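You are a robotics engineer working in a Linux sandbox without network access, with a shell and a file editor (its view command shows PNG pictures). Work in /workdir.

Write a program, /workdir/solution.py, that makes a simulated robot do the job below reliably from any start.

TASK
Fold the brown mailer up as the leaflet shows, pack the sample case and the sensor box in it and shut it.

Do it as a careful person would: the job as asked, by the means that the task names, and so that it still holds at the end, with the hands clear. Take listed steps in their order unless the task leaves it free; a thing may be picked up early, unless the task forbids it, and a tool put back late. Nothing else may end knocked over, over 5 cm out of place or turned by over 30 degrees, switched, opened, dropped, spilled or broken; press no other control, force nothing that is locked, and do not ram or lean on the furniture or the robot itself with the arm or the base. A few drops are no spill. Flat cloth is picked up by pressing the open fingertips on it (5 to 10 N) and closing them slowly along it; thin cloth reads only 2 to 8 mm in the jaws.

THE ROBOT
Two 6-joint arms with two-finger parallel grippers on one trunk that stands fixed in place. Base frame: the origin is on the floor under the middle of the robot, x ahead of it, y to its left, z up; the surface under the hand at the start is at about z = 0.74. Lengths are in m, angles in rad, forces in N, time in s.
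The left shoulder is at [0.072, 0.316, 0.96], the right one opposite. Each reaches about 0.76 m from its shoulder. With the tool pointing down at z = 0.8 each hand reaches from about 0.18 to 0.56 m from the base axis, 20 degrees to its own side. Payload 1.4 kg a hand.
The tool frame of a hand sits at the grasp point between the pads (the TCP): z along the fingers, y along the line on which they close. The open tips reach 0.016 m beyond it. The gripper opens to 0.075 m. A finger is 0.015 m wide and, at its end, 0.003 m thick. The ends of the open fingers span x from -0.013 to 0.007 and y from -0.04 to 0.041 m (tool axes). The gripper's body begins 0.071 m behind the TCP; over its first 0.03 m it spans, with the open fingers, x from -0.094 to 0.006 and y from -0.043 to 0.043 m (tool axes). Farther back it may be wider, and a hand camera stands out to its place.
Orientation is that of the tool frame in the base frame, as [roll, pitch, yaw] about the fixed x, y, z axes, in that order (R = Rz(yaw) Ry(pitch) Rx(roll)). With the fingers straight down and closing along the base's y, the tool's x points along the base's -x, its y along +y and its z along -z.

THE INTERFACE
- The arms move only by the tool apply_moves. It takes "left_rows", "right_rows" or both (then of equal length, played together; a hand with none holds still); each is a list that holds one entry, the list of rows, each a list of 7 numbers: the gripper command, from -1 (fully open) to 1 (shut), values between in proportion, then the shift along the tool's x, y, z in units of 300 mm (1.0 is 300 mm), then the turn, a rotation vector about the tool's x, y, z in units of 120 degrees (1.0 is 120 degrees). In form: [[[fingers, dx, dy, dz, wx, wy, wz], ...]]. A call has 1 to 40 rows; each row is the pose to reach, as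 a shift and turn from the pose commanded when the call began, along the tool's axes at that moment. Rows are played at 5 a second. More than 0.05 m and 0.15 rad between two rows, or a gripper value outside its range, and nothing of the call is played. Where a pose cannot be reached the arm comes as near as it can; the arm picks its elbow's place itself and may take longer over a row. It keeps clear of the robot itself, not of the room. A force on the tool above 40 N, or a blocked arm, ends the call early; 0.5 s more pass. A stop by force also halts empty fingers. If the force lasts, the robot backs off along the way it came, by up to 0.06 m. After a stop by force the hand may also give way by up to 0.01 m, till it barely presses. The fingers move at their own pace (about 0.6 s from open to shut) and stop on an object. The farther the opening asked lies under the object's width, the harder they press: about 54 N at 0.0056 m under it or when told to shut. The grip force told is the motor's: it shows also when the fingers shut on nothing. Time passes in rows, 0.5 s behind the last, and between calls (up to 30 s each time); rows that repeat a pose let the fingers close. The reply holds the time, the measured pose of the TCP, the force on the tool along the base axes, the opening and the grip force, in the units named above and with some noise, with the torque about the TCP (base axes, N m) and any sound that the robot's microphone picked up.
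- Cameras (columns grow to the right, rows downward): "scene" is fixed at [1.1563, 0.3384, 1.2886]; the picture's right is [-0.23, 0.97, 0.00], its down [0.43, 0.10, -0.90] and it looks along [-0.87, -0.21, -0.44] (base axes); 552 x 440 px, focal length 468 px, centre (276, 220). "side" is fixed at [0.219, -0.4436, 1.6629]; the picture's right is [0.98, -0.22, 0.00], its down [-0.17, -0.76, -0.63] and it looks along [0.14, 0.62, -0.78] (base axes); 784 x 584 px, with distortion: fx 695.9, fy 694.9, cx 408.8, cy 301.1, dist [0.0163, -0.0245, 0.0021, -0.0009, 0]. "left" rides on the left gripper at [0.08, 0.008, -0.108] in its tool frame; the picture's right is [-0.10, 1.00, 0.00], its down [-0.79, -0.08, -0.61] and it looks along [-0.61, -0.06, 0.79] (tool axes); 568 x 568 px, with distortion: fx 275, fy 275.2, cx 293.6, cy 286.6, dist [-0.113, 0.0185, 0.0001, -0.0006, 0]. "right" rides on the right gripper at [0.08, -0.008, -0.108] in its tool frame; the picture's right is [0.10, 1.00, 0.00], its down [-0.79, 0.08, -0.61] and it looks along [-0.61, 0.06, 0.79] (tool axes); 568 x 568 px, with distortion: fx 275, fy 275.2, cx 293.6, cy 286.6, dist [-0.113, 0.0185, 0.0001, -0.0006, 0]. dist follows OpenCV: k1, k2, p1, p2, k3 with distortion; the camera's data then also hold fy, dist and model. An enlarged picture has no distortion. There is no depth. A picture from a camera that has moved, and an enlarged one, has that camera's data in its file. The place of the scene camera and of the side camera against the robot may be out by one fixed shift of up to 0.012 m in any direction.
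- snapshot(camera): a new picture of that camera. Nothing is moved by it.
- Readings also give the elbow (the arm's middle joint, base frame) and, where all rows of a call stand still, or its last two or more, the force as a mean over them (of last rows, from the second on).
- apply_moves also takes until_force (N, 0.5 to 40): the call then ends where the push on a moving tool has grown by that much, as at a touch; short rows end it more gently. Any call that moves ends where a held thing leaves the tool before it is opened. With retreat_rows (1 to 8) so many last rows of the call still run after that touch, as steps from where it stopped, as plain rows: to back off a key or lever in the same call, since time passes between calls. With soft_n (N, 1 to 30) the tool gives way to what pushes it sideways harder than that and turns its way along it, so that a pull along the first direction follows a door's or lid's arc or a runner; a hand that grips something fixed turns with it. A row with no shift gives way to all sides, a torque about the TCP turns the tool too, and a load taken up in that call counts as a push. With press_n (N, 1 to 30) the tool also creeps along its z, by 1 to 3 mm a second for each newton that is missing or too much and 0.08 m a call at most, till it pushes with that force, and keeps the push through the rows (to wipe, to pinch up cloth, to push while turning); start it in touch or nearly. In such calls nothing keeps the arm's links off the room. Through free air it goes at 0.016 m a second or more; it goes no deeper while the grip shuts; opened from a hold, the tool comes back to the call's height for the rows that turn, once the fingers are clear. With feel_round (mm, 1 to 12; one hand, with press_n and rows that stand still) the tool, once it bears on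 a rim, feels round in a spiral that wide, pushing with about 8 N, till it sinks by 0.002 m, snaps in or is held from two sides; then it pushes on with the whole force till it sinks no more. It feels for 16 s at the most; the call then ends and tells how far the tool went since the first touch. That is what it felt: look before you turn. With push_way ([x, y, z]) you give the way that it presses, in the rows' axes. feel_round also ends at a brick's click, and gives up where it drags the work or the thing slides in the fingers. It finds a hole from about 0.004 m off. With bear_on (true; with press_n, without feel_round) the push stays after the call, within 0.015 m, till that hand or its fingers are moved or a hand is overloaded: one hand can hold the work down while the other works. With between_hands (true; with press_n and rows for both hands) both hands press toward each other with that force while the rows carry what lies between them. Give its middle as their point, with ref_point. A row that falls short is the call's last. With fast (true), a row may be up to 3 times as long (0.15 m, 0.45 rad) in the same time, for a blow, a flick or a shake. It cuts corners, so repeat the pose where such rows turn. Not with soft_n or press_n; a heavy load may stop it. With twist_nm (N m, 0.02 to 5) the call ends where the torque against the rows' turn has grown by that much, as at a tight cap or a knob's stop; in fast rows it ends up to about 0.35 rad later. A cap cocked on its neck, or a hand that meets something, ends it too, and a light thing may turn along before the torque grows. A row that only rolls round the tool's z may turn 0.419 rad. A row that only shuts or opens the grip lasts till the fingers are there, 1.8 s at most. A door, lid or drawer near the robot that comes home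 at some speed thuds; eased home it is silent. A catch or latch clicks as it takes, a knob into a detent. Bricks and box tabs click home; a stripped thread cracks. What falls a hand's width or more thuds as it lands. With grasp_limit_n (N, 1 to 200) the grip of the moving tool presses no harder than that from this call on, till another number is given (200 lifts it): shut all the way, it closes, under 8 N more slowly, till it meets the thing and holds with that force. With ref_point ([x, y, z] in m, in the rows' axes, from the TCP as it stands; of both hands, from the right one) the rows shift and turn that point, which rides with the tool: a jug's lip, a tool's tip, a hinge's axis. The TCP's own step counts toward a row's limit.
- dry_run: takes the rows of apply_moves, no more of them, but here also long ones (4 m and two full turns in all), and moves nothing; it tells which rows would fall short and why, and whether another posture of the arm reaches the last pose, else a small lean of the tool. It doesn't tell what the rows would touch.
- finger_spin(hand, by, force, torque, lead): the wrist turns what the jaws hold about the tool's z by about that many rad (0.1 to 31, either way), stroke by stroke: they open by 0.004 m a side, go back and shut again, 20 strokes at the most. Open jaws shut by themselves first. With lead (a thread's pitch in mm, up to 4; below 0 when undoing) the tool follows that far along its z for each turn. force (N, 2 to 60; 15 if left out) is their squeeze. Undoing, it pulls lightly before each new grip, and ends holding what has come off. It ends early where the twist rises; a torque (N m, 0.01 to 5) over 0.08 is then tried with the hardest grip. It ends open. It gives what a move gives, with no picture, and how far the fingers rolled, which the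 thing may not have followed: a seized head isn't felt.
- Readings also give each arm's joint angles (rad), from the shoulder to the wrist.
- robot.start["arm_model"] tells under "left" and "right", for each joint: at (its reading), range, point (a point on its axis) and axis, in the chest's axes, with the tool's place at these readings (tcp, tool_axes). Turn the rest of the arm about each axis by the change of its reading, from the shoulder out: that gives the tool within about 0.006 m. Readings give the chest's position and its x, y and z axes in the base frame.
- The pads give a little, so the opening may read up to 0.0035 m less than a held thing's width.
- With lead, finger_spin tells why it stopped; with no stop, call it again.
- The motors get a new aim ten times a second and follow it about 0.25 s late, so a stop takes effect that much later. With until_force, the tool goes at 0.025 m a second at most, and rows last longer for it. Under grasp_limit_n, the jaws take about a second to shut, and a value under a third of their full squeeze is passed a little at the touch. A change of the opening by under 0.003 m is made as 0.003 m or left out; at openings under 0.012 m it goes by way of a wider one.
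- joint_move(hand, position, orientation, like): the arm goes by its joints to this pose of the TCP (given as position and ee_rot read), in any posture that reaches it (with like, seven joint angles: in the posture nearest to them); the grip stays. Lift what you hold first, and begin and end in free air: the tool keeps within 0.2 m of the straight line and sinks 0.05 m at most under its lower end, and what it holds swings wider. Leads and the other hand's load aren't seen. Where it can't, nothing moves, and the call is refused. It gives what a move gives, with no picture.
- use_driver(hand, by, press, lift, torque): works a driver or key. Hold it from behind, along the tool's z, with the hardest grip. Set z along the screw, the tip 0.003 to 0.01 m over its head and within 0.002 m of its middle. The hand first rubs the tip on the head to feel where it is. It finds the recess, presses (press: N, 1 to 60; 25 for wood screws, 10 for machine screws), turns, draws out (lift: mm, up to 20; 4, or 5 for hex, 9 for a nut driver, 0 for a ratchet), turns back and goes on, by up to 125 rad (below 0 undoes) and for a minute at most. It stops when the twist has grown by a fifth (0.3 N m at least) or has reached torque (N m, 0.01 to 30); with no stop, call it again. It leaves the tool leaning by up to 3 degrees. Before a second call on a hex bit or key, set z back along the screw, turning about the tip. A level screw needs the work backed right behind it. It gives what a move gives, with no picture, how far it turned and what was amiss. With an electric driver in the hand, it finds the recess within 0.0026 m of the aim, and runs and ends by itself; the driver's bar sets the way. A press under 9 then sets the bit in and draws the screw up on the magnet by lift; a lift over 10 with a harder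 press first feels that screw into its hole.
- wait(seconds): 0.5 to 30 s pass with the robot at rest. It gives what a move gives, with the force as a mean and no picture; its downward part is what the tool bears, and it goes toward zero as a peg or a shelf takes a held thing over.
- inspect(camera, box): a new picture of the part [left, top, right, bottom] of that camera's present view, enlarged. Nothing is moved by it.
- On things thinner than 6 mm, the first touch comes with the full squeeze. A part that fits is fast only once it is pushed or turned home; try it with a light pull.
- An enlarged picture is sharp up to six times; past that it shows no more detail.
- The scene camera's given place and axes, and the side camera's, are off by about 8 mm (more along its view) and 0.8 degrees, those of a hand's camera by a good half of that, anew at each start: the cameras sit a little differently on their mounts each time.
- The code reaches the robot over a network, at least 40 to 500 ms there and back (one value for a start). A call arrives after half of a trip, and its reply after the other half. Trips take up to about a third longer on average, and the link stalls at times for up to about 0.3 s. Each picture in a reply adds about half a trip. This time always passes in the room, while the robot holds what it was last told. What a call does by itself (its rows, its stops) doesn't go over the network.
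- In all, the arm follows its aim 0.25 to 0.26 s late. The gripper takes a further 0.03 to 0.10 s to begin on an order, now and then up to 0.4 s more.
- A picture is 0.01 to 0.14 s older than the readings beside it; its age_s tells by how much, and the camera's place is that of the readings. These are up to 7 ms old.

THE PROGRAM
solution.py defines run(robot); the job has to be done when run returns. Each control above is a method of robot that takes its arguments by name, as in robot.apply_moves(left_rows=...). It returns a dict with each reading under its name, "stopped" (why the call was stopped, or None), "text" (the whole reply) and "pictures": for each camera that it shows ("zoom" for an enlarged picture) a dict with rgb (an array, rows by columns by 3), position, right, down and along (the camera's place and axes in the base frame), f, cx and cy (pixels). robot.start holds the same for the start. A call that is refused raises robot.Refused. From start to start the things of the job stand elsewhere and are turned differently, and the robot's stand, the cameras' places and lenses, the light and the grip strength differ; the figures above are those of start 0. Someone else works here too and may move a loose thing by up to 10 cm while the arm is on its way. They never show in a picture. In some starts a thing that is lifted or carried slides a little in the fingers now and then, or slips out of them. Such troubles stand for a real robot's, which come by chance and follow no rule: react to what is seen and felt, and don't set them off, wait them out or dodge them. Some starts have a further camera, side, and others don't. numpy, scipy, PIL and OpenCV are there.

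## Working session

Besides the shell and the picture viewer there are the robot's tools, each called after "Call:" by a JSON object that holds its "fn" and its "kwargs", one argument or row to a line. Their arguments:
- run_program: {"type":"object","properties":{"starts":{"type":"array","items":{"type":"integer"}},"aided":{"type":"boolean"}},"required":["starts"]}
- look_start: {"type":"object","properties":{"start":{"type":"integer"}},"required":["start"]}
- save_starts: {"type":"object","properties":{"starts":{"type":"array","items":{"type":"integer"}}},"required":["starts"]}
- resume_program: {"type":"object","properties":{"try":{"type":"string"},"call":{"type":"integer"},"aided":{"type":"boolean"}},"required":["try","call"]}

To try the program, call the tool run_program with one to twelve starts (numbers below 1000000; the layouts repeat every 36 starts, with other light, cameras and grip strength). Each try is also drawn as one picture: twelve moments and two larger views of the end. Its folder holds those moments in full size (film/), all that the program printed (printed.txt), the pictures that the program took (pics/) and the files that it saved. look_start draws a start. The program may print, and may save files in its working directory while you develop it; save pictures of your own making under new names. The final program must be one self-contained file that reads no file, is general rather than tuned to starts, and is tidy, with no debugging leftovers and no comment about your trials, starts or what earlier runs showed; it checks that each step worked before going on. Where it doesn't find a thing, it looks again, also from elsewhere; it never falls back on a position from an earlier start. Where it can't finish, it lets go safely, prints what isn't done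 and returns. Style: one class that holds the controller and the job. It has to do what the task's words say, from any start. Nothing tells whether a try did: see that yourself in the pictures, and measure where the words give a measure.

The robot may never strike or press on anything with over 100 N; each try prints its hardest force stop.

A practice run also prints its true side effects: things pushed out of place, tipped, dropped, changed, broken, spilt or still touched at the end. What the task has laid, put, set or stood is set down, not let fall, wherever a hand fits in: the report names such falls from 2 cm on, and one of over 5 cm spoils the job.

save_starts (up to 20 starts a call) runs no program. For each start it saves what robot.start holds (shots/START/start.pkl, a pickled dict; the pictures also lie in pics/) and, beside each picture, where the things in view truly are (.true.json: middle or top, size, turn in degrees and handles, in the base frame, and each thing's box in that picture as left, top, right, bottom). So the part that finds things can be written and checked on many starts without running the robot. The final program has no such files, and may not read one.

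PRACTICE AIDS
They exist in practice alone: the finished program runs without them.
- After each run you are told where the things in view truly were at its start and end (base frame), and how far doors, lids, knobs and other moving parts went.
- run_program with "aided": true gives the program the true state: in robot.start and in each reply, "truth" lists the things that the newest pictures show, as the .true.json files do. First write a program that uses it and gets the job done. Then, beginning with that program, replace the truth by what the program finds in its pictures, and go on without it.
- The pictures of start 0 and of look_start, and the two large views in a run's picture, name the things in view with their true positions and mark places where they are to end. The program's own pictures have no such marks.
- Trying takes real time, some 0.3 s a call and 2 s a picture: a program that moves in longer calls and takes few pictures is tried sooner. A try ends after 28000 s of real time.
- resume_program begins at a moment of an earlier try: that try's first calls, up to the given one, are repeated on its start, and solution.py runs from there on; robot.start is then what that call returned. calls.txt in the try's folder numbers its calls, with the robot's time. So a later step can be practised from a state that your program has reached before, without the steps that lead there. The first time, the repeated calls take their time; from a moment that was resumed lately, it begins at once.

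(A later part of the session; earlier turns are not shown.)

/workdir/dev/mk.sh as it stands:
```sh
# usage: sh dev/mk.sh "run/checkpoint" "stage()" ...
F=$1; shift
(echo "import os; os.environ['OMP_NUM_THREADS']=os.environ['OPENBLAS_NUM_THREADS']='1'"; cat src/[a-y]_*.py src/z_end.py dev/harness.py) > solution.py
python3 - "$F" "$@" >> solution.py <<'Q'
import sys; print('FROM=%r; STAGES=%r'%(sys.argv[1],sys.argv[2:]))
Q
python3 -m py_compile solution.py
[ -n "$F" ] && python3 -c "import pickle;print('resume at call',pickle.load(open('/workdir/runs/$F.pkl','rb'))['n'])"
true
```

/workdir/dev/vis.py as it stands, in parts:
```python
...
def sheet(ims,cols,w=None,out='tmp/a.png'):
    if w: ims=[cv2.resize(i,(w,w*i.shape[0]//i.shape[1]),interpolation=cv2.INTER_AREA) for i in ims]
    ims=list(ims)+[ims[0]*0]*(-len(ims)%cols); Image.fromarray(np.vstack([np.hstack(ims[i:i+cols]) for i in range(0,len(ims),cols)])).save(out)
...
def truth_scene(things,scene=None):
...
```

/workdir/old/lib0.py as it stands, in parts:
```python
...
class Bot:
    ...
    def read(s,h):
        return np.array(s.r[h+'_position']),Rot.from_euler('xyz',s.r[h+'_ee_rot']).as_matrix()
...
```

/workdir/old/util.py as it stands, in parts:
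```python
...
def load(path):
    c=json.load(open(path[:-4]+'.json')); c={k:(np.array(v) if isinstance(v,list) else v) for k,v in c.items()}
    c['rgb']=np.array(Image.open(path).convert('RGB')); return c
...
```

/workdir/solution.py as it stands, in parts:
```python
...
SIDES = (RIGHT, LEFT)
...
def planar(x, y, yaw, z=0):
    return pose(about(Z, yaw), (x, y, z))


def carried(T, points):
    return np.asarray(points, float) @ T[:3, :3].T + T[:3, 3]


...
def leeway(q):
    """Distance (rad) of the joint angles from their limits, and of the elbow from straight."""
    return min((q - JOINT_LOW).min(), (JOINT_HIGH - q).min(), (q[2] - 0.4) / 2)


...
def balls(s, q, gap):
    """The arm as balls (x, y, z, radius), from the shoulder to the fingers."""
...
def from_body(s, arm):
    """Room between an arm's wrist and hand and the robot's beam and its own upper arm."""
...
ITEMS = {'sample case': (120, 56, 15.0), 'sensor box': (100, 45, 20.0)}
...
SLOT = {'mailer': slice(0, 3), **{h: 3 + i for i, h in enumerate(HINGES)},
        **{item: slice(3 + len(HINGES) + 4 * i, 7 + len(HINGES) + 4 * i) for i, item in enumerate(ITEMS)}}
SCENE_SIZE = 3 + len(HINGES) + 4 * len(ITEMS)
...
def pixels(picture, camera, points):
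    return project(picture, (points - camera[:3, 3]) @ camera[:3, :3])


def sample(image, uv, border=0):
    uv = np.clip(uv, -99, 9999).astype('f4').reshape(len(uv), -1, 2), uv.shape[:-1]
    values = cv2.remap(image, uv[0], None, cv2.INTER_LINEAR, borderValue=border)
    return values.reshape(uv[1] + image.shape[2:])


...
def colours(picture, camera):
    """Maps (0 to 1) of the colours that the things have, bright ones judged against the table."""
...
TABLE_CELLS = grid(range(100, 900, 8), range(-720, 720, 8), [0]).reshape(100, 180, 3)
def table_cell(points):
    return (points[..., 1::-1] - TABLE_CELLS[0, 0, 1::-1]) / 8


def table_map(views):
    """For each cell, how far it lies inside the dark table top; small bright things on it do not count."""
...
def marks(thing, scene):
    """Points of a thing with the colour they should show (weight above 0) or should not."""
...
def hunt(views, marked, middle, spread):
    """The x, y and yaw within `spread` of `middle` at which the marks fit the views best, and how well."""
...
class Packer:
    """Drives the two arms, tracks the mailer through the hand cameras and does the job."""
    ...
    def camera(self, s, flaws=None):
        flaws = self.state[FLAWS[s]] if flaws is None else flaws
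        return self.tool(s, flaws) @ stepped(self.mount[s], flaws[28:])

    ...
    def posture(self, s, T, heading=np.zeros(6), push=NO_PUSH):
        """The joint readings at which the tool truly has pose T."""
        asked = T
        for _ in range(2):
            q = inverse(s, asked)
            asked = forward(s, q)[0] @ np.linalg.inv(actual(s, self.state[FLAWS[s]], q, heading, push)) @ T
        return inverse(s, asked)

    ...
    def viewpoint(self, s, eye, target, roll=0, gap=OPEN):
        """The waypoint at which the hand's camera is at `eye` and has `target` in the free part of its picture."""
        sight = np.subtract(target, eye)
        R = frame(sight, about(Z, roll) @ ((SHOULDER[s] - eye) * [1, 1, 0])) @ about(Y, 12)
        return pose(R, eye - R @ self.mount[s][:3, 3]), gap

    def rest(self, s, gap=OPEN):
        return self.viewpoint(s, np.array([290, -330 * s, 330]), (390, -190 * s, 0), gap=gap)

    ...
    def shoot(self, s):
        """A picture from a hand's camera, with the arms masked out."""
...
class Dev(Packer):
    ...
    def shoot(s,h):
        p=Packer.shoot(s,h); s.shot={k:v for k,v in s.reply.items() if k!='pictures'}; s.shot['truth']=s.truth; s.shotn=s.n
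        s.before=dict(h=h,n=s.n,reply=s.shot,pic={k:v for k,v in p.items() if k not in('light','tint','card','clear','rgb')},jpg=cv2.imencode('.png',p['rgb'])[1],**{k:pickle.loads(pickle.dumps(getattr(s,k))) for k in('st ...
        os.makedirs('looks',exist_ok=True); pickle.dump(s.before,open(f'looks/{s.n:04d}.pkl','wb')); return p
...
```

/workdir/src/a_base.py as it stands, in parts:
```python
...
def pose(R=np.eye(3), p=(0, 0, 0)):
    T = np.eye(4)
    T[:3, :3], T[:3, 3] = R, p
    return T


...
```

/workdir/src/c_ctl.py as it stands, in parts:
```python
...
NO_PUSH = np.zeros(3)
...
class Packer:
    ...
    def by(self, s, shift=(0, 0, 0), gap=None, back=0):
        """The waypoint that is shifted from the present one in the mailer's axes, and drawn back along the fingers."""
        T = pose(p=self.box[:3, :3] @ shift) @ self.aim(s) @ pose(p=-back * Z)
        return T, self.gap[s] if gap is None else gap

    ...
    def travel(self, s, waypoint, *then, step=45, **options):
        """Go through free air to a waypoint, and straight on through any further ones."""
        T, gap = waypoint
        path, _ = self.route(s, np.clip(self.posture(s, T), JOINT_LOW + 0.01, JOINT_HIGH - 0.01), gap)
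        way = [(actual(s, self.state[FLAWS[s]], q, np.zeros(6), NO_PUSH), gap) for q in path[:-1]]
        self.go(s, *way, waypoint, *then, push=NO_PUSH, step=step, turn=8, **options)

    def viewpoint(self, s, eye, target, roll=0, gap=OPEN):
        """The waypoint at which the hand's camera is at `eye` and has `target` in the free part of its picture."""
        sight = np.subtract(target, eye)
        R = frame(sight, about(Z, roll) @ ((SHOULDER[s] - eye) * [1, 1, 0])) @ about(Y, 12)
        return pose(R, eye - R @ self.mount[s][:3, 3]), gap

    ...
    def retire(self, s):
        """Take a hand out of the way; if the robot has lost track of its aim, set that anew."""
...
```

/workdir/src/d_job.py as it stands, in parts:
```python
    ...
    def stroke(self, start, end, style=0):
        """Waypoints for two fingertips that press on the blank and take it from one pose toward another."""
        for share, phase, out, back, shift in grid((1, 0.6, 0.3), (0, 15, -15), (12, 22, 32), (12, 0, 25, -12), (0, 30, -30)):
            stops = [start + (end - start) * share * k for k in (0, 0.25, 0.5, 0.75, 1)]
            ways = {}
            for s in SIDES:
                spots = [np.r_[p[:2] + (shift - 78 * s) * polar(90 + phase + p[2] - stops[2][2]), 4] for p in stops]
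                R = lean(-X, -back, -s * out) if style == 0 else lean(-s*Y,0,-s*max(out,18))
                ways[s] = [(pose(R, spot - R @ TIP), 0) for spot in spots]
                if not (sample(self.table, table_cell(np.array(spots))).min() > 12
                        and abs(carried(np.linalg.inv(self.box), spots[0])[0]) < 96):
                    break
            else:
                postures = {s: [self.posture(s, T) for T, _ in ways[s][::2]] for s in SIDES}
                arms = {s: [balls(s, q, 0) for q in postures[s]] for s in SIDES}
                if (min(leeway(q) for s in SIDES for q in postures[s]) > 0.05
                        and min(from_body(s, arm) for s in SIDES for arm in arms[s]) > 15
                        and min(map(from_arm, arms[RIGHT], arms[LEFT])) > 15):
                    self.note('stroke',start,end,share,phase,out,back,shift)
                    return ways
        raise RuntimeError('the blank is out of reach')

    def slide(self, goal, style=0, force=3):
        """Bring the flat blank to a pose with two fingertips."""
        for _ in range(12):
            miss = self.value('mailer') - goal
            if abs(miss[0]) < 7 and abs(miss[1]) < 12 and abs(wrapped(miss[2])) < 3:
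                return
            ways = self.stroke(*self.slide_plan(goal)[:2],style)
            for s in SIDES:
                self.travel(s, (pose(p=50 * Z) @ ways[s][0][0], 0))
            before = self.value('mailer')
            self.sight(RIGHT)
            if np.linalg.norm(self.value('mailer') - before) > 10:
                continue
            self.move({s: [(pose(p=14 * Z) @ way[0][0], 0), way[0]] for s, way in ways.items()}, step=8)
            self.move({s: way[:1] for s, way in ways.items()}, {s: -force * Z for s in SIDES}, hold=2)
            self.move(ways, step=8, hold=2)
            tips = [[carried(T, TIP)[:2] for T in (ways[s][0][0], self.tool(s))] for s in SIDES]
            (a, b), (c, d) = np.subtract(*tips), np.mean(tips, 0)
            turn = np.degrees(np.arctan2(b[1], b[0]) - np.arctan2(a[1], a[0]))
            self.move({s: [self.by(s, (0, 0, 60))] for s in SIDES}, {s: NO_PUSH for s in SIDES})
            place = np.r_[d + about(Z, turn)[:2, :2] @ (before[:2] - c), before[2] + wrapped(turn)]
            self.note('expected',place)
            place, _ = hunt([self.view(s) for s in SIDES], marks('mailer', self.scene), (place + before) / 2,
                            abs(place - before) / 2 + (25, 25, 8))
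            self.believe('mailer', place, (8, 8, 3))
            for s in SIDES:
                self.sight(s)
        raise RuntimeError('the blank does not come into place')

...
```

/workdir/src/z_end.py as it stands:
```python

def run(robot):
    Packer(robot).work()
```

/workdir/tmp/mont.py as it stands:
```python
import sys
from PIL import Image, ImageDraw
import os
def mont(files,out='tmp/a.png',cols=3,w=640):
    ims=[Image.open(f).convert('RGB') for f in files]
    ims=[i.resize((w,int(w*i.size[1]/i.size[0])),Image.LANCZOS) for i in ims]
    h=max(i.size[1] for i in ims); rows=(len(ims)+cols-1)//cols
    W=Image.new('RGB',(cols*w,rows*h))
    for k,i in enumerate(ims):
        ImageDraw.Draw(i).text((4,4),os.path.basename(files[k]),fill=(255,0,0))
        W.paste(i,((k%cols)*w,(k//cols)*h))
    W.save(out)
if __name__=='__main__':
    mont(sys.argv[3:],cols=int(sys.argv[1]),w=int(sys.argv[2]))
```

```bash
cd /workdir; cat dev/fake.py dev/vis.py; cat tmp/last.sh; ls runs | tail -5
```

```text
# offline robot: exact kinematics, pictures drawn from the model, no physics (the scene follows what the program expects)
import sys,os,pickle
src=open('/workdir/solution.py').read(); exec(compile(src,'solution.py','exec'))
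from scipy.spatial.transform import Rotation as Rot
LAY=pickle.load(open('/workdir/tmp/layouts.pkl','rb'))
class Fake:
    def __init__(s,n):
        s.start=pickle.load(open(f'/workdir/shots/{n}/start.pkl','rb')); s.r=dict(s.start,text='',stopped=None); s.scene=truth_scene(LAY[n].values(),np.zeros(SCENE_SIZE))
    def apply_moves(s,**k):
        for h in SIDES:
            if NAME[h]+'_rows' in k:
                W=np.array(k[NAME[h]+'_rows'][0]); assert len(W)<=40 and abs(W[:,0]).max()<=1; s.r['clock']+=0.2*len(W)/sum('rows' in a for a in k)
                w=W[-1]; T=stepped(B.sent[h],np.r_[w[1:4]*300,w[4:]*np.radians(120)]); q=B.joints[h]; T=forward(h,q)[0]
                s.r[NAME[h]+'_position']=list((T[:3,3]+TABLE*Z)/1e3); s.r[NAME[h]+'_ee_rot']=list(Rot.from_matrix(T[:3,:3]).as_euler('xyz')); s.r[NAME[h]+'_joint angles']=list(np.insert(q,2,0)); s.r[NAME[h]+'_finger_gap']=0.0375*(1-w[0])
                if w[0]==1: s.r[NAME[h]+'_finger_gap']=0.0022
        s.r['clock']+=0.7; return dict(s.r)
    def joint_move(s,**k): return dict(s.r)
    def wait(s,**k): return dict(s.r)
    def snapshot(s,camera): return {'pictures':{camera:s.start['pictures'][camera]},'text':''}
class FDev(Dev):
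    def __init__(s,robot):
        global B; B=s; Dev.__init__(s,robot)
    def shoot(s,h): return Packer.shoot(s,h)
    def look(s,h,*g,**k):
        for n,v in (g[0] if g else {}).items(): s.believe(n,v,1)
        return {n:1.0 for n in BODIES+['mailer']}
    def find_fingertips(s,h,p): return 1
    def holds(s,h,i): return True
    def rep(s,*a): pass
    def save(s,name): Dev.save(s,name)
def hunt(views,marked,middle,spread):
    for n in ITEMS:
        if len(marked)>1 and len(marked)==len(marks(n,B.scene)): return R0.scene[SLOT[n]][:3],1
    return (R0.scene[:3] if spread[2]==180 else np.array(middle) if spread[2]==60 else 2*np.array(middle)-B.value('mailer')),1
def table_map(views):
    c=TABLE_CELLS; m=(c[...,0]>DEPTH-540)&(c[...,0]<DEPTH)&(c[...,1]>-470)&(c[...,1]<640); return 8*cv2.distanceTransform(m.astype('u1'),cv2.DIST_L2,5)
Dev0=Dev; Dev=Dev
os.makedirs('/workdir/tmp/fake',exist_ok=True); os.chdir('/workdir/tmp/fake')
for a in sys.argv[1:] or ['14']:
    n,_,d=a.partition(':'); n=int(n); R0=Fake(n); DEPTH=int(d or np.clip(carried(planar(*R0.scene[:3]),PIVOT)[0]+320,660,830)); open('log.txt','w').close()
    b=FDev(R0)
    if FROM: b.__dict__.update(pickle.load(open('/workdir/runs/'+FROM+'.pkl','rb'))); R0.r=dict(b.reply,text='',stopped=None)
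    try:
        for st in STAGES: b.note('==',st); eval('b.'+st)
    except Exception: b.note(traceback.format_exc()[-700:])
    out=[l for l in open('log.txt') if not l.split(' ',2)[1:2] in(['=='],['mailer'],['sample'],['sensor'],['expected'])]
    print('--',a,'depth',DEPTH,'clock %.0f'%R0.r['clock'],'calls',b.n); print(''.join(out)[:int(os.environ.get('N',1500))])
import json,glob,pickle,time,sys,os
os.environ.setdefault('OMP_NUM_THREADS','1')
from PIL import Image
np.set_printoptions(precision=2,suppress=True,linewidth=200)
def loadpic(path):
    c=json.load(open(path[:-4]+'.json')); c['rgb']=np.array(Image.open(path).convert('RGB')); return c
def campose(c): return pose(np.array([c['right'],c['down'],c['along']]).T,np.array(c['position'])*1e3-[0,0,TABLE])
def overlay(pic,cam,scene,k=1,col=None):
    im=pic['rgb'].copy(); im[pic['clear']<0.5]=im[pic['clear']<0.5]//2+np.array([0,0,60],'u1'); im=cv2.resize(im,None,fx=k,fy=k,interpolation=cv2.INTER_CUBIC)
    e,uv,n,w,bare=visible(pic,cam,scene)
    for p,b in zip(uv,bare): cv2.circle(im,tuple(np.rint(((p+.5)*k-.5)*16).astype(int)),int(14*max(1,k*0.7)),(0,255,0) if b else (0,80,255),-1,cv2.LINE_AA,4)
    return im
def sheet(ims,cols,w=None,out='tmp/a.png'):
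    if w: ims=[cv2.resize(i,(w,w*i.shape[0]//i.shape[1]),interpolation=cv2.INTER_AREA) for i in ims]
    ims=list(ims)+[ims[0]*0]*(-len(ims)%cols); Image.fromarray(np.vstack([np.hstack(ims[i:i+cols]) for i in range(0,len(ims),cols)])).save(out)
def hinge_name(n):
    n=n.replace('brown mailer ',''); s=1 if n.startswith('right') else -1
    for k,v in (('tuck flap','flap'),('wing',('wing',s)),('lid','lid'),('front ear',('front ear',s)),('back ear',('back ear',s)),('outer',('outer',s)),('top',('ridge',s)),('inner',('inner',s)),('front wall','front'),('back wall','back')):
        if k in n: return v
def truth_scene(things,scene=None):
    sc=np.full(SCENE_SIZE,np.nan) if scene is None else scene.copy()
    for t in things:
        c=np.array(t.get('centre',[0,0,0]))*1e3
        if t['name']=='brown mailer': sc[:3]=c[0],c[1],t['yaw']
        elif t['name'] in ITEMS: sc[SLOT[t['name']]]=c[0],c[1],t['yaw'],t['foot_top_z'][0]*1e3-TABLE
        elif 'now' in t: sc[SLOT[hinge_name(t['name'])]]=t['now']
    return sc
rm -f tmp/a.png; R=$(ls -d runs/* | sort | tail -1); echo $R; sed "s/box .* tilt 0//" $R/log.txt; python3 tmp/mont.py ${1:-4} ${2:-480} $(ls $R/pics/*.png | grep -v /000_ | tail -${3:-12})
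059_start14
060_start23
060_start35
060_start4
060_start8
```

```bash
cd /workdir; sh dev/mk.sh "" "survey()" "prepare()" "slide((b.flat_x,0,-90))"; cat > tmp/v.py <<'E'
import sys,pickle
exec(open('/workdir/solution.py').read().split('# ================= dev')[0])
np.set_printoptions(precision=2,suppress=True,linewidth=200)
class R: start=pickle.load(open('/workdir/shots/4/start.pkl','rb'))
b=Packer(R)
for s in SIDES:
  for aside in (0,50,90):
    for eye, target in (((330, -300, 380), (540, -330, 0)), ((340, -170, 380), (560, -30, 0)),((330, -170, 380), (370, -30, 0))):
        eye, target = np.multiply(eye, (1, s, 1)), np.multiply(target, (1, s, 1))
        T,_=b.viewpoint(s, eye - aside * (s * Y + Z), target, -s * aside / 2); q=b.posture(s,T); print(s,aside,q,round(leeway(q),2),round(from_body(s,balls(s,q,75))))
  q=b.posture(s,b.rest(s)[0]); print('rest',q,leeway(q))
E
python3 tmp/v.py
```

```text
1 0 [0.04 0.34 1.17 1.32 1.66 0.02] 0.22 130
1 0 [0.43 0.47 0.94 1.31 1.48 0.03] 0.22 149
1 0 [ 0.43  0.67  0.78  1.65  1.28 -0.01] -0.12 117
1 50 [-0.37  0.28  1.5   1.03  1.26  0.34] 0.51 154
1 50 [0.06 0.3  1.5  0.92 1.07 0.39] 0.55 166
1 50 [0.12 0.52 1.33 1.32 1.01 0.21] 0.21 122
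1 90 [-0.61  0.36  1.7   0.83  0.98  0.53] 0.65 164
1 90 [-0.16  0.33  1.77  0.68  0.79  0.57] 0.69 166
1 90 [-0.09  0.56  1.58  1.17  0.81  0.32] 0.36 120
rest [-0.18  0.32  1.52  1.3   1.14 -0.05] 0.2401758890678507
-1 0 [0.04 0.34 1.17 1.32 1.66 0.02] 0.21 130
-1 0 [0.43 0.47 0.95 1.31 1.48 0.03] 0.22 149
-1 0 [ 0.43  0.66  0.78  1.65  1.28 -0.02] -0.12 117
-1 50 [-0.37  0.28  1.5   1.03  1.26  0.34] 0.51 154
-1 50 [0.06 0.3  1.5  0.92 1.07 0.39] 0.55 166
-1 50 [0.12 0.52 1.33 1.32 1.01 0.21] 0.21 121
-1 90 [-0.61  0.36  1.7   0.83  0.98  0.53] 0.65 164
-1 90 [-0.16  0.33  1.78  0.68  0.79  0.56] 0.69 165
-1 90 [-0.09  0.56  1.58  1.17  0.81  0.31] 0.36 120
rest [-0.18  0.32  1.53  1.3   1.14 -0.05] 0.23915144796732113
```

```bash
cd /workdir; python3 - <<'E'
import re
p='src/d_job.py'; t=open(p).read()
t=t.replace("((330, -170, 380), (370, -30, 0))","((290, -200, 350), (380, -30, 0))")
t=t.replace("""            for s in SIDES:
                self.travel(s, (pose(p=50 * Z) @ ways[s][0][0], 0))
""","""            self.approach({s: (pose(p=40 * Z) @ ways[s][0][0], 0) for s in SIDES})
""")
t=t.replace("postures = {s: [self.posture(s, T) for T, _ in ways[s][::2]] for s in SIDES}","postures = {s: [self.posture(s, pose(p=z * Z) @ T) for T, _ in ways[s][::2] for z in (0, 40)]\n                            for s in SIDES}")
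t=t.replace("self.by(s, (0, 0, 60))] for s in SIDES}, {s: NO_PUSH","self.by(s, (0, 0, 40))] for s in SIDES}, {s: NO_PUSH")
open(p,'w').write(t)
p='src/c_ctl.py'; t=open(p).read()
t=t.replace('''    def viewpoint(self''','''    def approach(self, goals):
        """Take both hands through free air to their waypoints, one after the other."""
        def room(s):
            return self.room(s, self.posture(s, goals[s][0]), goals[s][1])

        first = max(SIDES, key=room)
        if room(first) < 20:
            self.retire(-first)
        for s in (first, -first):
            self.travel(s, goals[s])

    def viewpoint(self''')
open(p,'w').write(t)
E
sh dev/mk.sh "" "survey()" "prepare()" "slide((b.flat_x,0,-90))"; N=900 python3 dev/fake.py 4 23 35:660 8
```

```text
-- 4 depth 802 clock 140 calls 80
64 depth 808.0
64 stroke [ 482.5   36.  -165. ] [ 450.     0.  -127.5] 1.0 0.0 12.0 12.0 0.0
72 stroke [ 450.1   -0.1 -127.5] [450.   0. -90.] 1.0 0.0 12.0 12.0 0.0

-- 23 depth 660 clock 166 calls 91
65 depth 664.0
68 park [ 460. -375.   30.] 66.61 52.5
74 stroke [331.7 262.1 154. ] [374.   0. 212.] 1.0 0.0 12.0 12.0 30.0
77 TIGHT ['right', 'left'] {'body': 9}
78 TIGHT ['right', 'left'] {'body': 9}
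83 stroke [374.2   0.1 212.2] [392.   0. 270.] 1.0 0.0 12.0 12.0 0.0

-- 35:660 depth 660 clock 168 calls 90
64 depth 664.0
67 park [460. 360.   0.] 67.0 140.0
76 park [ 280. -375.   30.] 65.99 52.5
82 stroke [328.5  54.5 -77. ] [392.   0. -90.] 1.0 0.0 12.0 12.0 0.0

-- 8 depth 795 clock 201 calls 106
64 depth 800.0
67 park [400. 540. 180.] 71.13 72.0
76 park [ 460. -375.   30.] 64.79 52.5
82 stroke [475.4 195.7  97. ] [450.    0.  154.7] 1.0 0.0 12.0 12.0 0.0
90 stroke [450.3  -0.2 154.7] [450.    0.  212.4] 1.0 0.0 12.0 12.0 0.0
98 stroke [450.1  -0.1 212.4] [450.   0. 270.] 1.0 0.0 12.0 12.0 0.0
```

```bash
cd /workdir; sed -i 's/        for _ in range(12):\n            miss/XX/' src/d_job.py; python3 - <<'E'
p='src/d_job.py'; t=open(p).read()
t=t.replace("for _ in range(12):\n            miss","for style in (0,1)*6:\n            miss")
open(p,'w').write(t)
E
sh dev/mk.sh "" "survey()" "prepare()" "slide((b.flat_x,0,-90))"
```

```text
(no output)
```

Call:
{"fn": "run_program", "kwargs": {
  "starts": [23,8],
  "aided": true
}}

```text
start 23: the program ran to its end; ended at 66 s after 44 calls; force stops 0; side effects: none; picture: runs/061_start23/film.png
truly, at the start (base frame, m): brown mailer middle [0.358, 0.316, 0.741], turned 154.0 degrees; sample case middle [0.289, 0.573, 0.749], turned -20.0 degrees; brown mailer inside top [0.357, 0.312, 0.743], turned 154.0 degrees; sensor box middle [0.484, -0.257, 0.75], turned 41.0 degrees; brown mailer right back ear middle [0.194, 0.286, 0.741], turned to 0.0 degrees (shut 90.0, open 0.0); brown mailer right outer wall middle [0.231, 0.377, 0.741], turned to -0.0 degrees (shut 90.0, open 0.0); brown mailer back wall middle [0.315, 0.226, 0.741], turned to -0.0 degrees (shut 90.0, open 0.0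); brown mailer right wall top middle [0.199, 0.392, 0.741], turned to -0.0 degrees (shut 90.0, open 0.0); brown mailer right inner wall middle [0.167, 0.408, 0.741], turned to -0.0 degrees (shut 90.0, open 0.0); brown mailer right lid wing middle [0.163, 0.19, 0.741], turned to 0.0 degrees (shut 90.0, open 0.0); brown mailer right front ear middle [0.279, 0.462, 0.741], turned to -0.0 degrees (shut 90.0, open 0.0); brown mailer lid middle [0.273, 0.139, 0.741], turned to -0.0 degrees (shut 90.0, open 0.0); brown mailer front wall middle [0.401, 0.405, 0.741], turned to 0.0 degrees (shut 90.0, open 0.0); brown mailer left back ear middle [0.438, 0.169, 0.741], turned to 0.0 degrees (shut 90.0, open 0.0); brown mailer left outer wall middle [0.485, 0.255, 0.741], turned to 0.0 degrees (shut 90.0, open 0.0); brown mailer tuck flap middle [0.233, 0.054, 0.741], turned to -0.0 degrees (shut 90.0, open 0.0)
truly, at the end (base frame, m): brown mailer middle [0.358, 0.316, 0.741], turned 154.0 degrees; sample case middle [0.289, 0.573, 0.749], turned -20.0 degrees; brown mailer inside top [0.357, 0.312, 0.743], turned 154.0 degrees; sensor box middle [0.484, -0.257, 0.75], turned 41.0 degrees; brown mailer back wall middle [0.315, 0.226, 0.741], turned to -0.0 degrees (shut 90.0, open 0.0); brown mailer left outer wall middle [0.485, 0.255, 0.741], turned to 0.0 degrees (shut 90.0, open 0.0); brown mailer front wall middle [0.401, 0.405, 0.741], turned to 0.0 degrees (shut 90.0, open 0.0); brown mailer left back ear middle [0.438, 0.169, 0.741], turned to 0.0 degrees (shut 90.0, open 0.0); brown mailer left wall top middle [0.518, 0.239, 0.741], turned to 0.0 degrees (shut 90.0, open 0.0); brown mailer left front ear middle [0.522, 0.346, 0.741], turned to -0.0 degrees (shut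 90.0, open 0.0); brown mailer right outer wall middle [0.231, 0.377, 0.741], turned to -0.0 degrees (shut 90.0, open 0.0); brown mailer right back ear middle [0.194, 0.286, 0.741], turned to 0.0 degrees (shut 90.0, open 0.0); brown mailer left inner wall middle [0.55, 0.224, 0.741], turned to 0.0 degrees (shut 90.0, open 0.0); brown mailer lid middle [0.273, 0.139, 0.741], turned to -0.0 degrees (shut 90.0, open 0.0); brown mailer right front ear middle [0.279, 0.462, 0.741], turned to -0.0 degrees (shut 90.0, open 0.0); brown mailer right wall top middle [0.199, 0.392, 0.741], turned to -0.0 degrees (shut 90.0, open 0.0)
truly, parts that move: brown mailer right back ear turns from 90 (shut) to 0 (open) degrees: 0 at the start, 0 to 0 on the way, 0 at the end; brown mailer right outer wall turns from 90 (shut) to 0 (open) degrees: -0 at the start, -0 to -0 on the way, -0 at the end; brown mailer back wall turns from 90 (shut) to 0 (open) degrees: -0 at the start, -0 to -0 on the way, -0 at the end; brown mailer right wall top turns from 90 (shut) to 0 (open) degrees: -0 at the start, -0 to -0 on the way, -0 at the end; brown mailer right inner wall turns from 90 (shut) to 0 (open) degrees: -0 at the start, -0 to -0 on the way, -0 at the end; brown mailer right lid wing turns from 90 (shut) to 0 (open) degrees: 0 at the start, 0 to 0 on the way, 0 at the end; brown mailer right front ear turns from 90 (shut) to 0 (open) degrees: -0 at the start, -0 to -0 on the way, -0 at the end; brown mailer lid turns from 90 (shut) to 0 (open) degrees: -0 at the start, -0 to -0 on the way, -0 at the end
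un
    b.note('==',st); eval('b.'+st); b.save(''.join(c for c in st if c.isalnum() or c in '-_'))
                     ~~~~^^^^^^^^^
  File "<string>", line 1, in <module>
  File "solution.py", line 932, in survey
    raise RuntimeError('cannot find the mailer')
RuntimeError: cannot find the mailer

start 8: the program ran to its end; ended at 116 s after 82 calls; force stops 0; side effects: none; picture: runs/061_start8/film.png
truly, at the start (base frame, m): brown mailer middle [0.535, 0.203, 0.741], turned 97.0 degrees; sample case middle [0.545, 0.495, 0.749], turned -177.0 degrees; brown mailer inside top [0.531, 0.202, 0.743], turned 97.0 degrees; sensor box middle [0.704, -0.14, 0.75], turned 39.0 degrees; brown mailer right lid wing middle [0.324, 0.299, 0.741], turned to 0.0 degrees (shut 90.0, open 0.0); brown mailer right back ear middle [0.421, 0.325, 0.741], turned to 0.0 degrees (shut 90.0, open 0.0); brown mailer right inner wall middle [0.509, 0.413, 0.741], turned to 0.0 degrees (shut 90.0, open 0.0); brown mailer right wall top middle [0.513, 0.378, 0.741], turned to 0.0 degrees (shut 90.0, open 0.0); brown mailer tuck flap middle [0.247, 0.168, 0.741], turned to -0.0 degrees (shut 90.0, open 0.0)
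truly, at the end (base frame, m): brown mailer middle [0.535, 0.203, 0.741], turned 97.0 degrees; sample case middle [0.545, 0.495, 0.749], turned -177.0 degrees; brown mailer inside top [0.531, 0.202, 0.743], turned 97.0 degrees; sensor box middle [0.704, -0.14, 0.75], turned 39.0 degrees; brown mailer right lid wing middle [0.324, 0.299, 0.741], turned to 0.0 degrees (shut 90.0, open 0.0); brown mailer right back ear middle [0.421, 0.325, 0.741], turned to 0.0 degrees (shut 90.0, open 0.0); brown mailer back wall middle [0.436, 0.191, 0.741], turned to -0.0 degrees (shut 90.0, open 0.0); brown mailer lid middle [0.34, 0.179, 0.741], turned to -0.0 degrees (shut 90.0, open 0.0); brown mailer right outer wall middle [0.518, 0.343, 0.741], turned to 0.0 degrees (shut 90.0, open 0.0); brown mailer right wall top middle [0.513, 0.378, 0.741], turned to 0.0 degrees (shut 90.0, open 0.0); brown mailer right inner wall middle [0.509, 0.413, 0.741], turned to 0.0 degrees (shut 90.0, open 0.0); brown mailer tuck flap middle [0.247, 0.168, 0.741], turned to -0.0 degrees (shut 90.0, open 0.0); brown mailer left lid wing middle [0.353, 0.058, 0.741], turned to 0.0 degrees (shut 90.0, open 0.0); brown mailer right front ear middle [0.616, 0.348, 0.741], turned to -0.0 degrees (shut 90.0, open 0.0); brown mailer left back ear middle [0.454, 0.057, 0.741], turned to 0.0 degrees (shut 90.0, open 0.0); brown mailer front wall middle [0.633, 0.215, 0.741], turned to 0.0 degrees (shut 90.0, open 0.0)
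truly, parts that move: brown mailer right lid wing turns from 90 (shut) to 0 (open) degrees: 0 at the start, 0 to 0 on the way, 0 at the end; brown mailer right back ear turns from 90 (shut) to 0 (open) degrees: 0 at the start, 0 to 0 on the way, 0 at the end; brown mailer right inner wall turns from 90 (shut) to 0 (open) degrees: 0 at the start, 0 to 0 on the way, 0 at the end; brown mailer right wall top turns from 90 (shut) to 0 (open) degrees: 0 at the start, 0 to 0 on the way, 0 at the end; brown mailer tuck flap turns from 90 (shut) to 0 (open) degrees: -0 at the start, -0 to -0 on the way, -0 at the end; brown mailer left inner wall turns from 90 (shut) to 0 (open) degrees: 0 at the start, 0 to 0 on the way, 0 at the end; brown mailer left lid wing turns from 90 (shut) to 0 (open) degrees: 0 at the start, 0 to 0 on the way, 0 at the end; brown mailer left back ear turns from 90 (shut) to 0 (open) degrees: 0 at the start, 0 to 0 on the way, 0 at the end
measure the hands against the blank: the mailer is not where it was
~~~~~~~~~~~^^^^^^^^^^^^^^^^^^^^^^^^^^^^^^^^^^^^^^^^^^^^^^^^^^^^^^^^^^^^^^^^^^
  File "solution.py", line 875, in attempt
    self.find_mailer()
    ~~~~~~~~~~~~~~~~^^
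  File "solution.py", line 920, in find_mailer
    raise RuntimeError('cannot find the mailer')
RuntimeError: cannot find the mailer
```

```bash
cd /workdir; cut -c1-220 runs/061_start23/log.txt | head -20; cut -c1-220 runs/061_start8/log.txt | head -50; cat >> dev/vis.py <<'E'
def restore(path):
    """a Packer as it was at a stored look"""
    d=pickle.load(open(path,'rb')); b=Packer.__new__(Packer)
    for k in('state','cov','sent','push','grey','joints','gap','heading','mount'): setattr(b,k,d[k])
    b.reply=d['reply']; h=d['h']; rgb=cv2.imdecode(d['jpg'],1)
    class R:
        def snapshot(camera): return {'pictures':{camera:dict(d['pic'],rgb=rgb)}}
    b.robot=R; b.d=d; return b,h,b.shoot(h)
E
cat > tmp/v.py <<'E'
exec(open('/workdir/solution.py').read().split('# ================= dev')[0]); exec(open('dev/vis.py').read())
ims=[]
for f in sorted(glob.glob('runs/061_start23/looks/*'))[:6]:
    b,h,p=restore(f); print(b.grey); m=colours(p,b.camera(h)); ims.append(p['rgb']); ims.append((np.dstack([m['card'],m['white'],np.maximum(m['blue'],0.3*(1-p['clear']))])*255).astype('u1'))
sheet(ims,4,400)
E
python3 tmp/v.py
```

```text
0 == survey()
16 mailer [325.6 201.9  49.1] 0.79
30 mailer [371.1 234.3  52. ] 0.74
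44 mailer [351.  242.2  47.2] 0.72
44 Traceback (most recent call last):
  File "solution.py", line 1229, in run
    b.note('==',st); eval('b.'+st); b.save(''.join(c for c in st if c.isalnum() or c in '-_'))
                     ~~~~^^^^^^^^^
  File "<string>", line 1, in <module>
  File "solution.py", line 932, in survey
    raise RuntimeError('cannot find the mailer')
RuntimeError: cannot find the mailer

0 == survey()
16 mailer [ 415.5  216.4 -166.1] 0.74
30 mailer [ 388.5  258.8 -161. ] 0.8
44 mailer [450.6 205.6   9.3] 0.82
46 tips 1 [4.1 7.  2.1]
46 look r 0.18 d[0. 0. 0.] box[450.6 205.6   9.3] e[-84.4   2.6 -87.7]
49 look r 0.39 d[0. 0. 0.] box[450.6 205.6   9.3] e[-84.4   2.6 -87.7]
50 look l 0.12 d[0. 0. 0.] box[450.6 205.6   9.3] e[-84.4   2.6 -87.7]
65 look r 0.33 d[0. 0. 0.] box[431.8 170.8   3.2] e[-103.2  -32.2  -93.8]
66 look l 0.11 d[0. 0. 0.] box[431.8 170.8   3.2] e[-103.2  -32.2  -93.8]
81 look r 0.28 d[0. 0. 0.] box[397.9 171.9  -7.2] e[-137.1  -31.1 -104.2]
82 look l 0.14 d[0. 0. 0.] box[397.9 171.9  -7.2] e[-137.1  -31.1 -104.2]
82 ~~~~~^^^
  File "solution.py", line 965, in calibrate
    raise RuntimeError('the mailer is not where it was')
RuntimeError: the mailer is not where it was

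During handling of the above exception, another exception occurred:

Traceback (most recent call last):
  File "solution.py", line 1229, in run
    b.note('==',st); eval('b.'+st); b.save(''.join(c for c in st if c.isalnum() or c in '-_'))
                     ~~~~^^^^^^^^^
  File "<string>", line 1, in <module>
  File "solution.py", line 935, in survey
    self.attempt('measure the hands against the blank', lambda: self.calibrate(s))
    ~~~~~~~~~~~~^^^^^^^^^^^^^^^^^^^^^^^^^^^^^^^^^^^^^^^^^^^^^^^^^^^^^^^^^^^^^^^^^^
  File "solution.py", line 875, in attempt
    self.find_mailer()
    ~~~~~~~~~~~~~~~~^^
  File "solution.py", line 920, in find_mailer
    raise RuntimeError('cannot find the mailer')
RuntimeError: cannot find the mailer

{1: array([0.06, 0.01], dtype=float32)}
{1: array([0.06, 0.01], dtype=float32)}
{1: array([0.06, 0.01], dtype=float32)}
{1: array([0.06, 0.01], dtype=float32), -1: array([0.02, 0.02], dtype=float32)}
{1: array([0.06, 0.01], dtype=float32), -1: array([0.02, 0.02], dtype=float32)}
{1: array([0.06, 0.01], dtype=float32), -1: array([0.02, 0.02], dtype=float32)}
```

View /workdir/tmp/a.png

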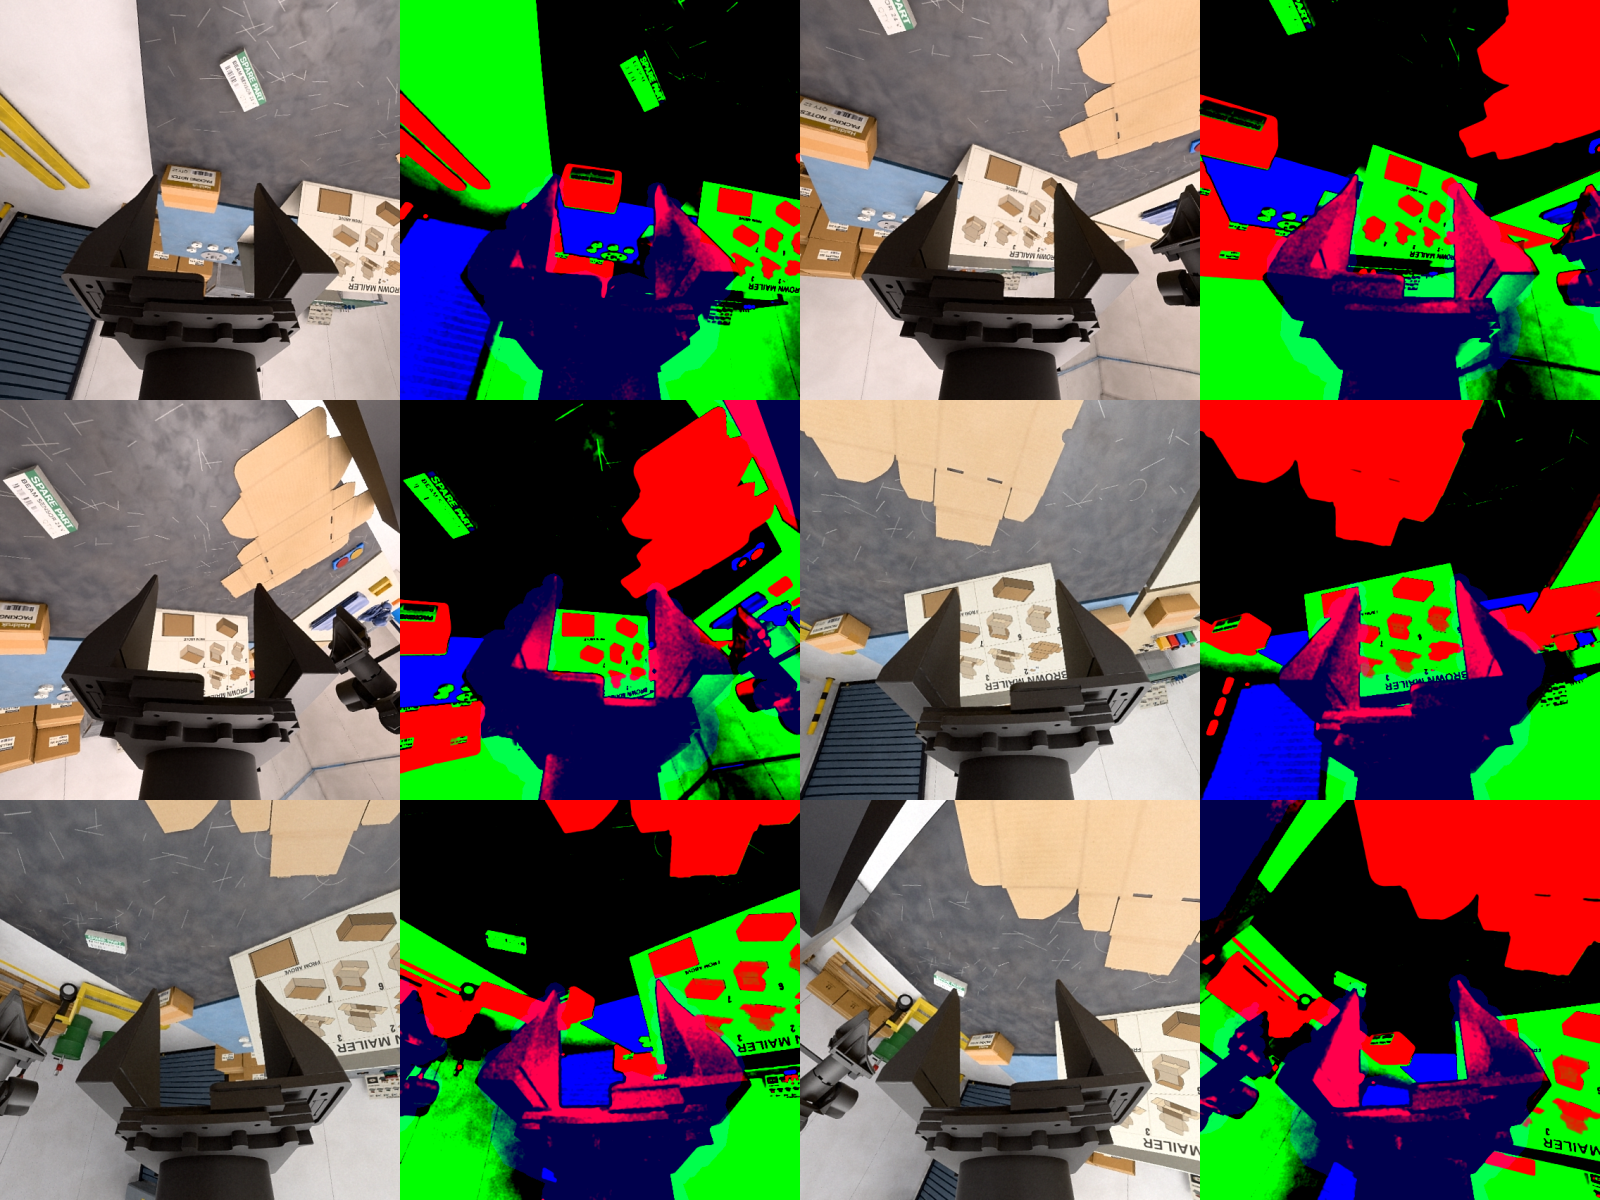

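```bash
cd /workdir; cat > tmp/v.py <<'E'
exec(open('/workdir/solution.py').read().split('# ================= dev')[0]); exec(open('dev/vis.py').read())
LAY=pickle.load(open('tmp/layouts.pkl','rb')); ims=[]
for n in (23,8):
  views=[]
  for f in sorted(glob.glob(f'runs/061_start{n}/looks/*'))[:6]:
    b,h,p=restore(f); views.append((p,b.camera(h),colours(p,b.camera(h))))
  tr=truth_scene(LAY[n].values(),np.zeros(SCENE_SIZE)); print(tr[:3])
  print(hunt(views,marks('mailer',b.scene),tr[:3],(5,5,1)))
  for it in ITEMS: print(it,tr[SLOT[it]],hunt(views,marks(it,b.scene),(480, 50, 0), (350, 680, 180)))
  seen=0;rgb=0
  for p,c,m in views:
    uv=pixels(p,c,TABLE_CELLS); cl=sample(p['clear'],uv); seen=seen+cl; rgb=rgb+cl[...,None]*sample(p['rgb'].astype('f4'),uv)
  im=(rgb/(seen[...,None]+1e-6)).astype('u1'); im=cv2.resize(im,None,fx=4,fy=4)
  for q in carried(planar(*tr[:3]),marks('mailer',b.scene)[0][0]): cv2.circle(im,tuple((table_cell(q)*4+2).astype(int)),2,(255,0,0),-1)
  ims.append(im[::-1,::-1]); ims.append(cv2.resize(np.dstack([np.clip(table_map(views)*4,0,255),seen*40,seen*40]).astype('u1'),None,fx=4,fy=4)[::-1,::-1])
sheet(ims,2)
E
python3 tmp/v.py
```

```text
[358. 316. 154.]
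(array([352.35, 315.1 , 155.52]), np.float32(0.7495942))
sample case [289. 573. -20.   0.] (array([307.44, 506.31, -23.28]), np.float32(0.7332783))
sensor box [ 484. -257.   41.    0.] (array([ 464.56, -259.72,   38.86]), np.float32(0.69777954))
[535. 203.  97.]
(array([493.06, 203.88, 100.48]), np.float32(0.6977057))
sample case [ 545.  495. -177.    0.] (array([ 472.95,  431.37, -179.82]), np.float32(0.48453292))
sensor box [ 704. -140.   39.    0.] (array([150.74, 127.15,  88.59]), np.float32(0.6272726))
```

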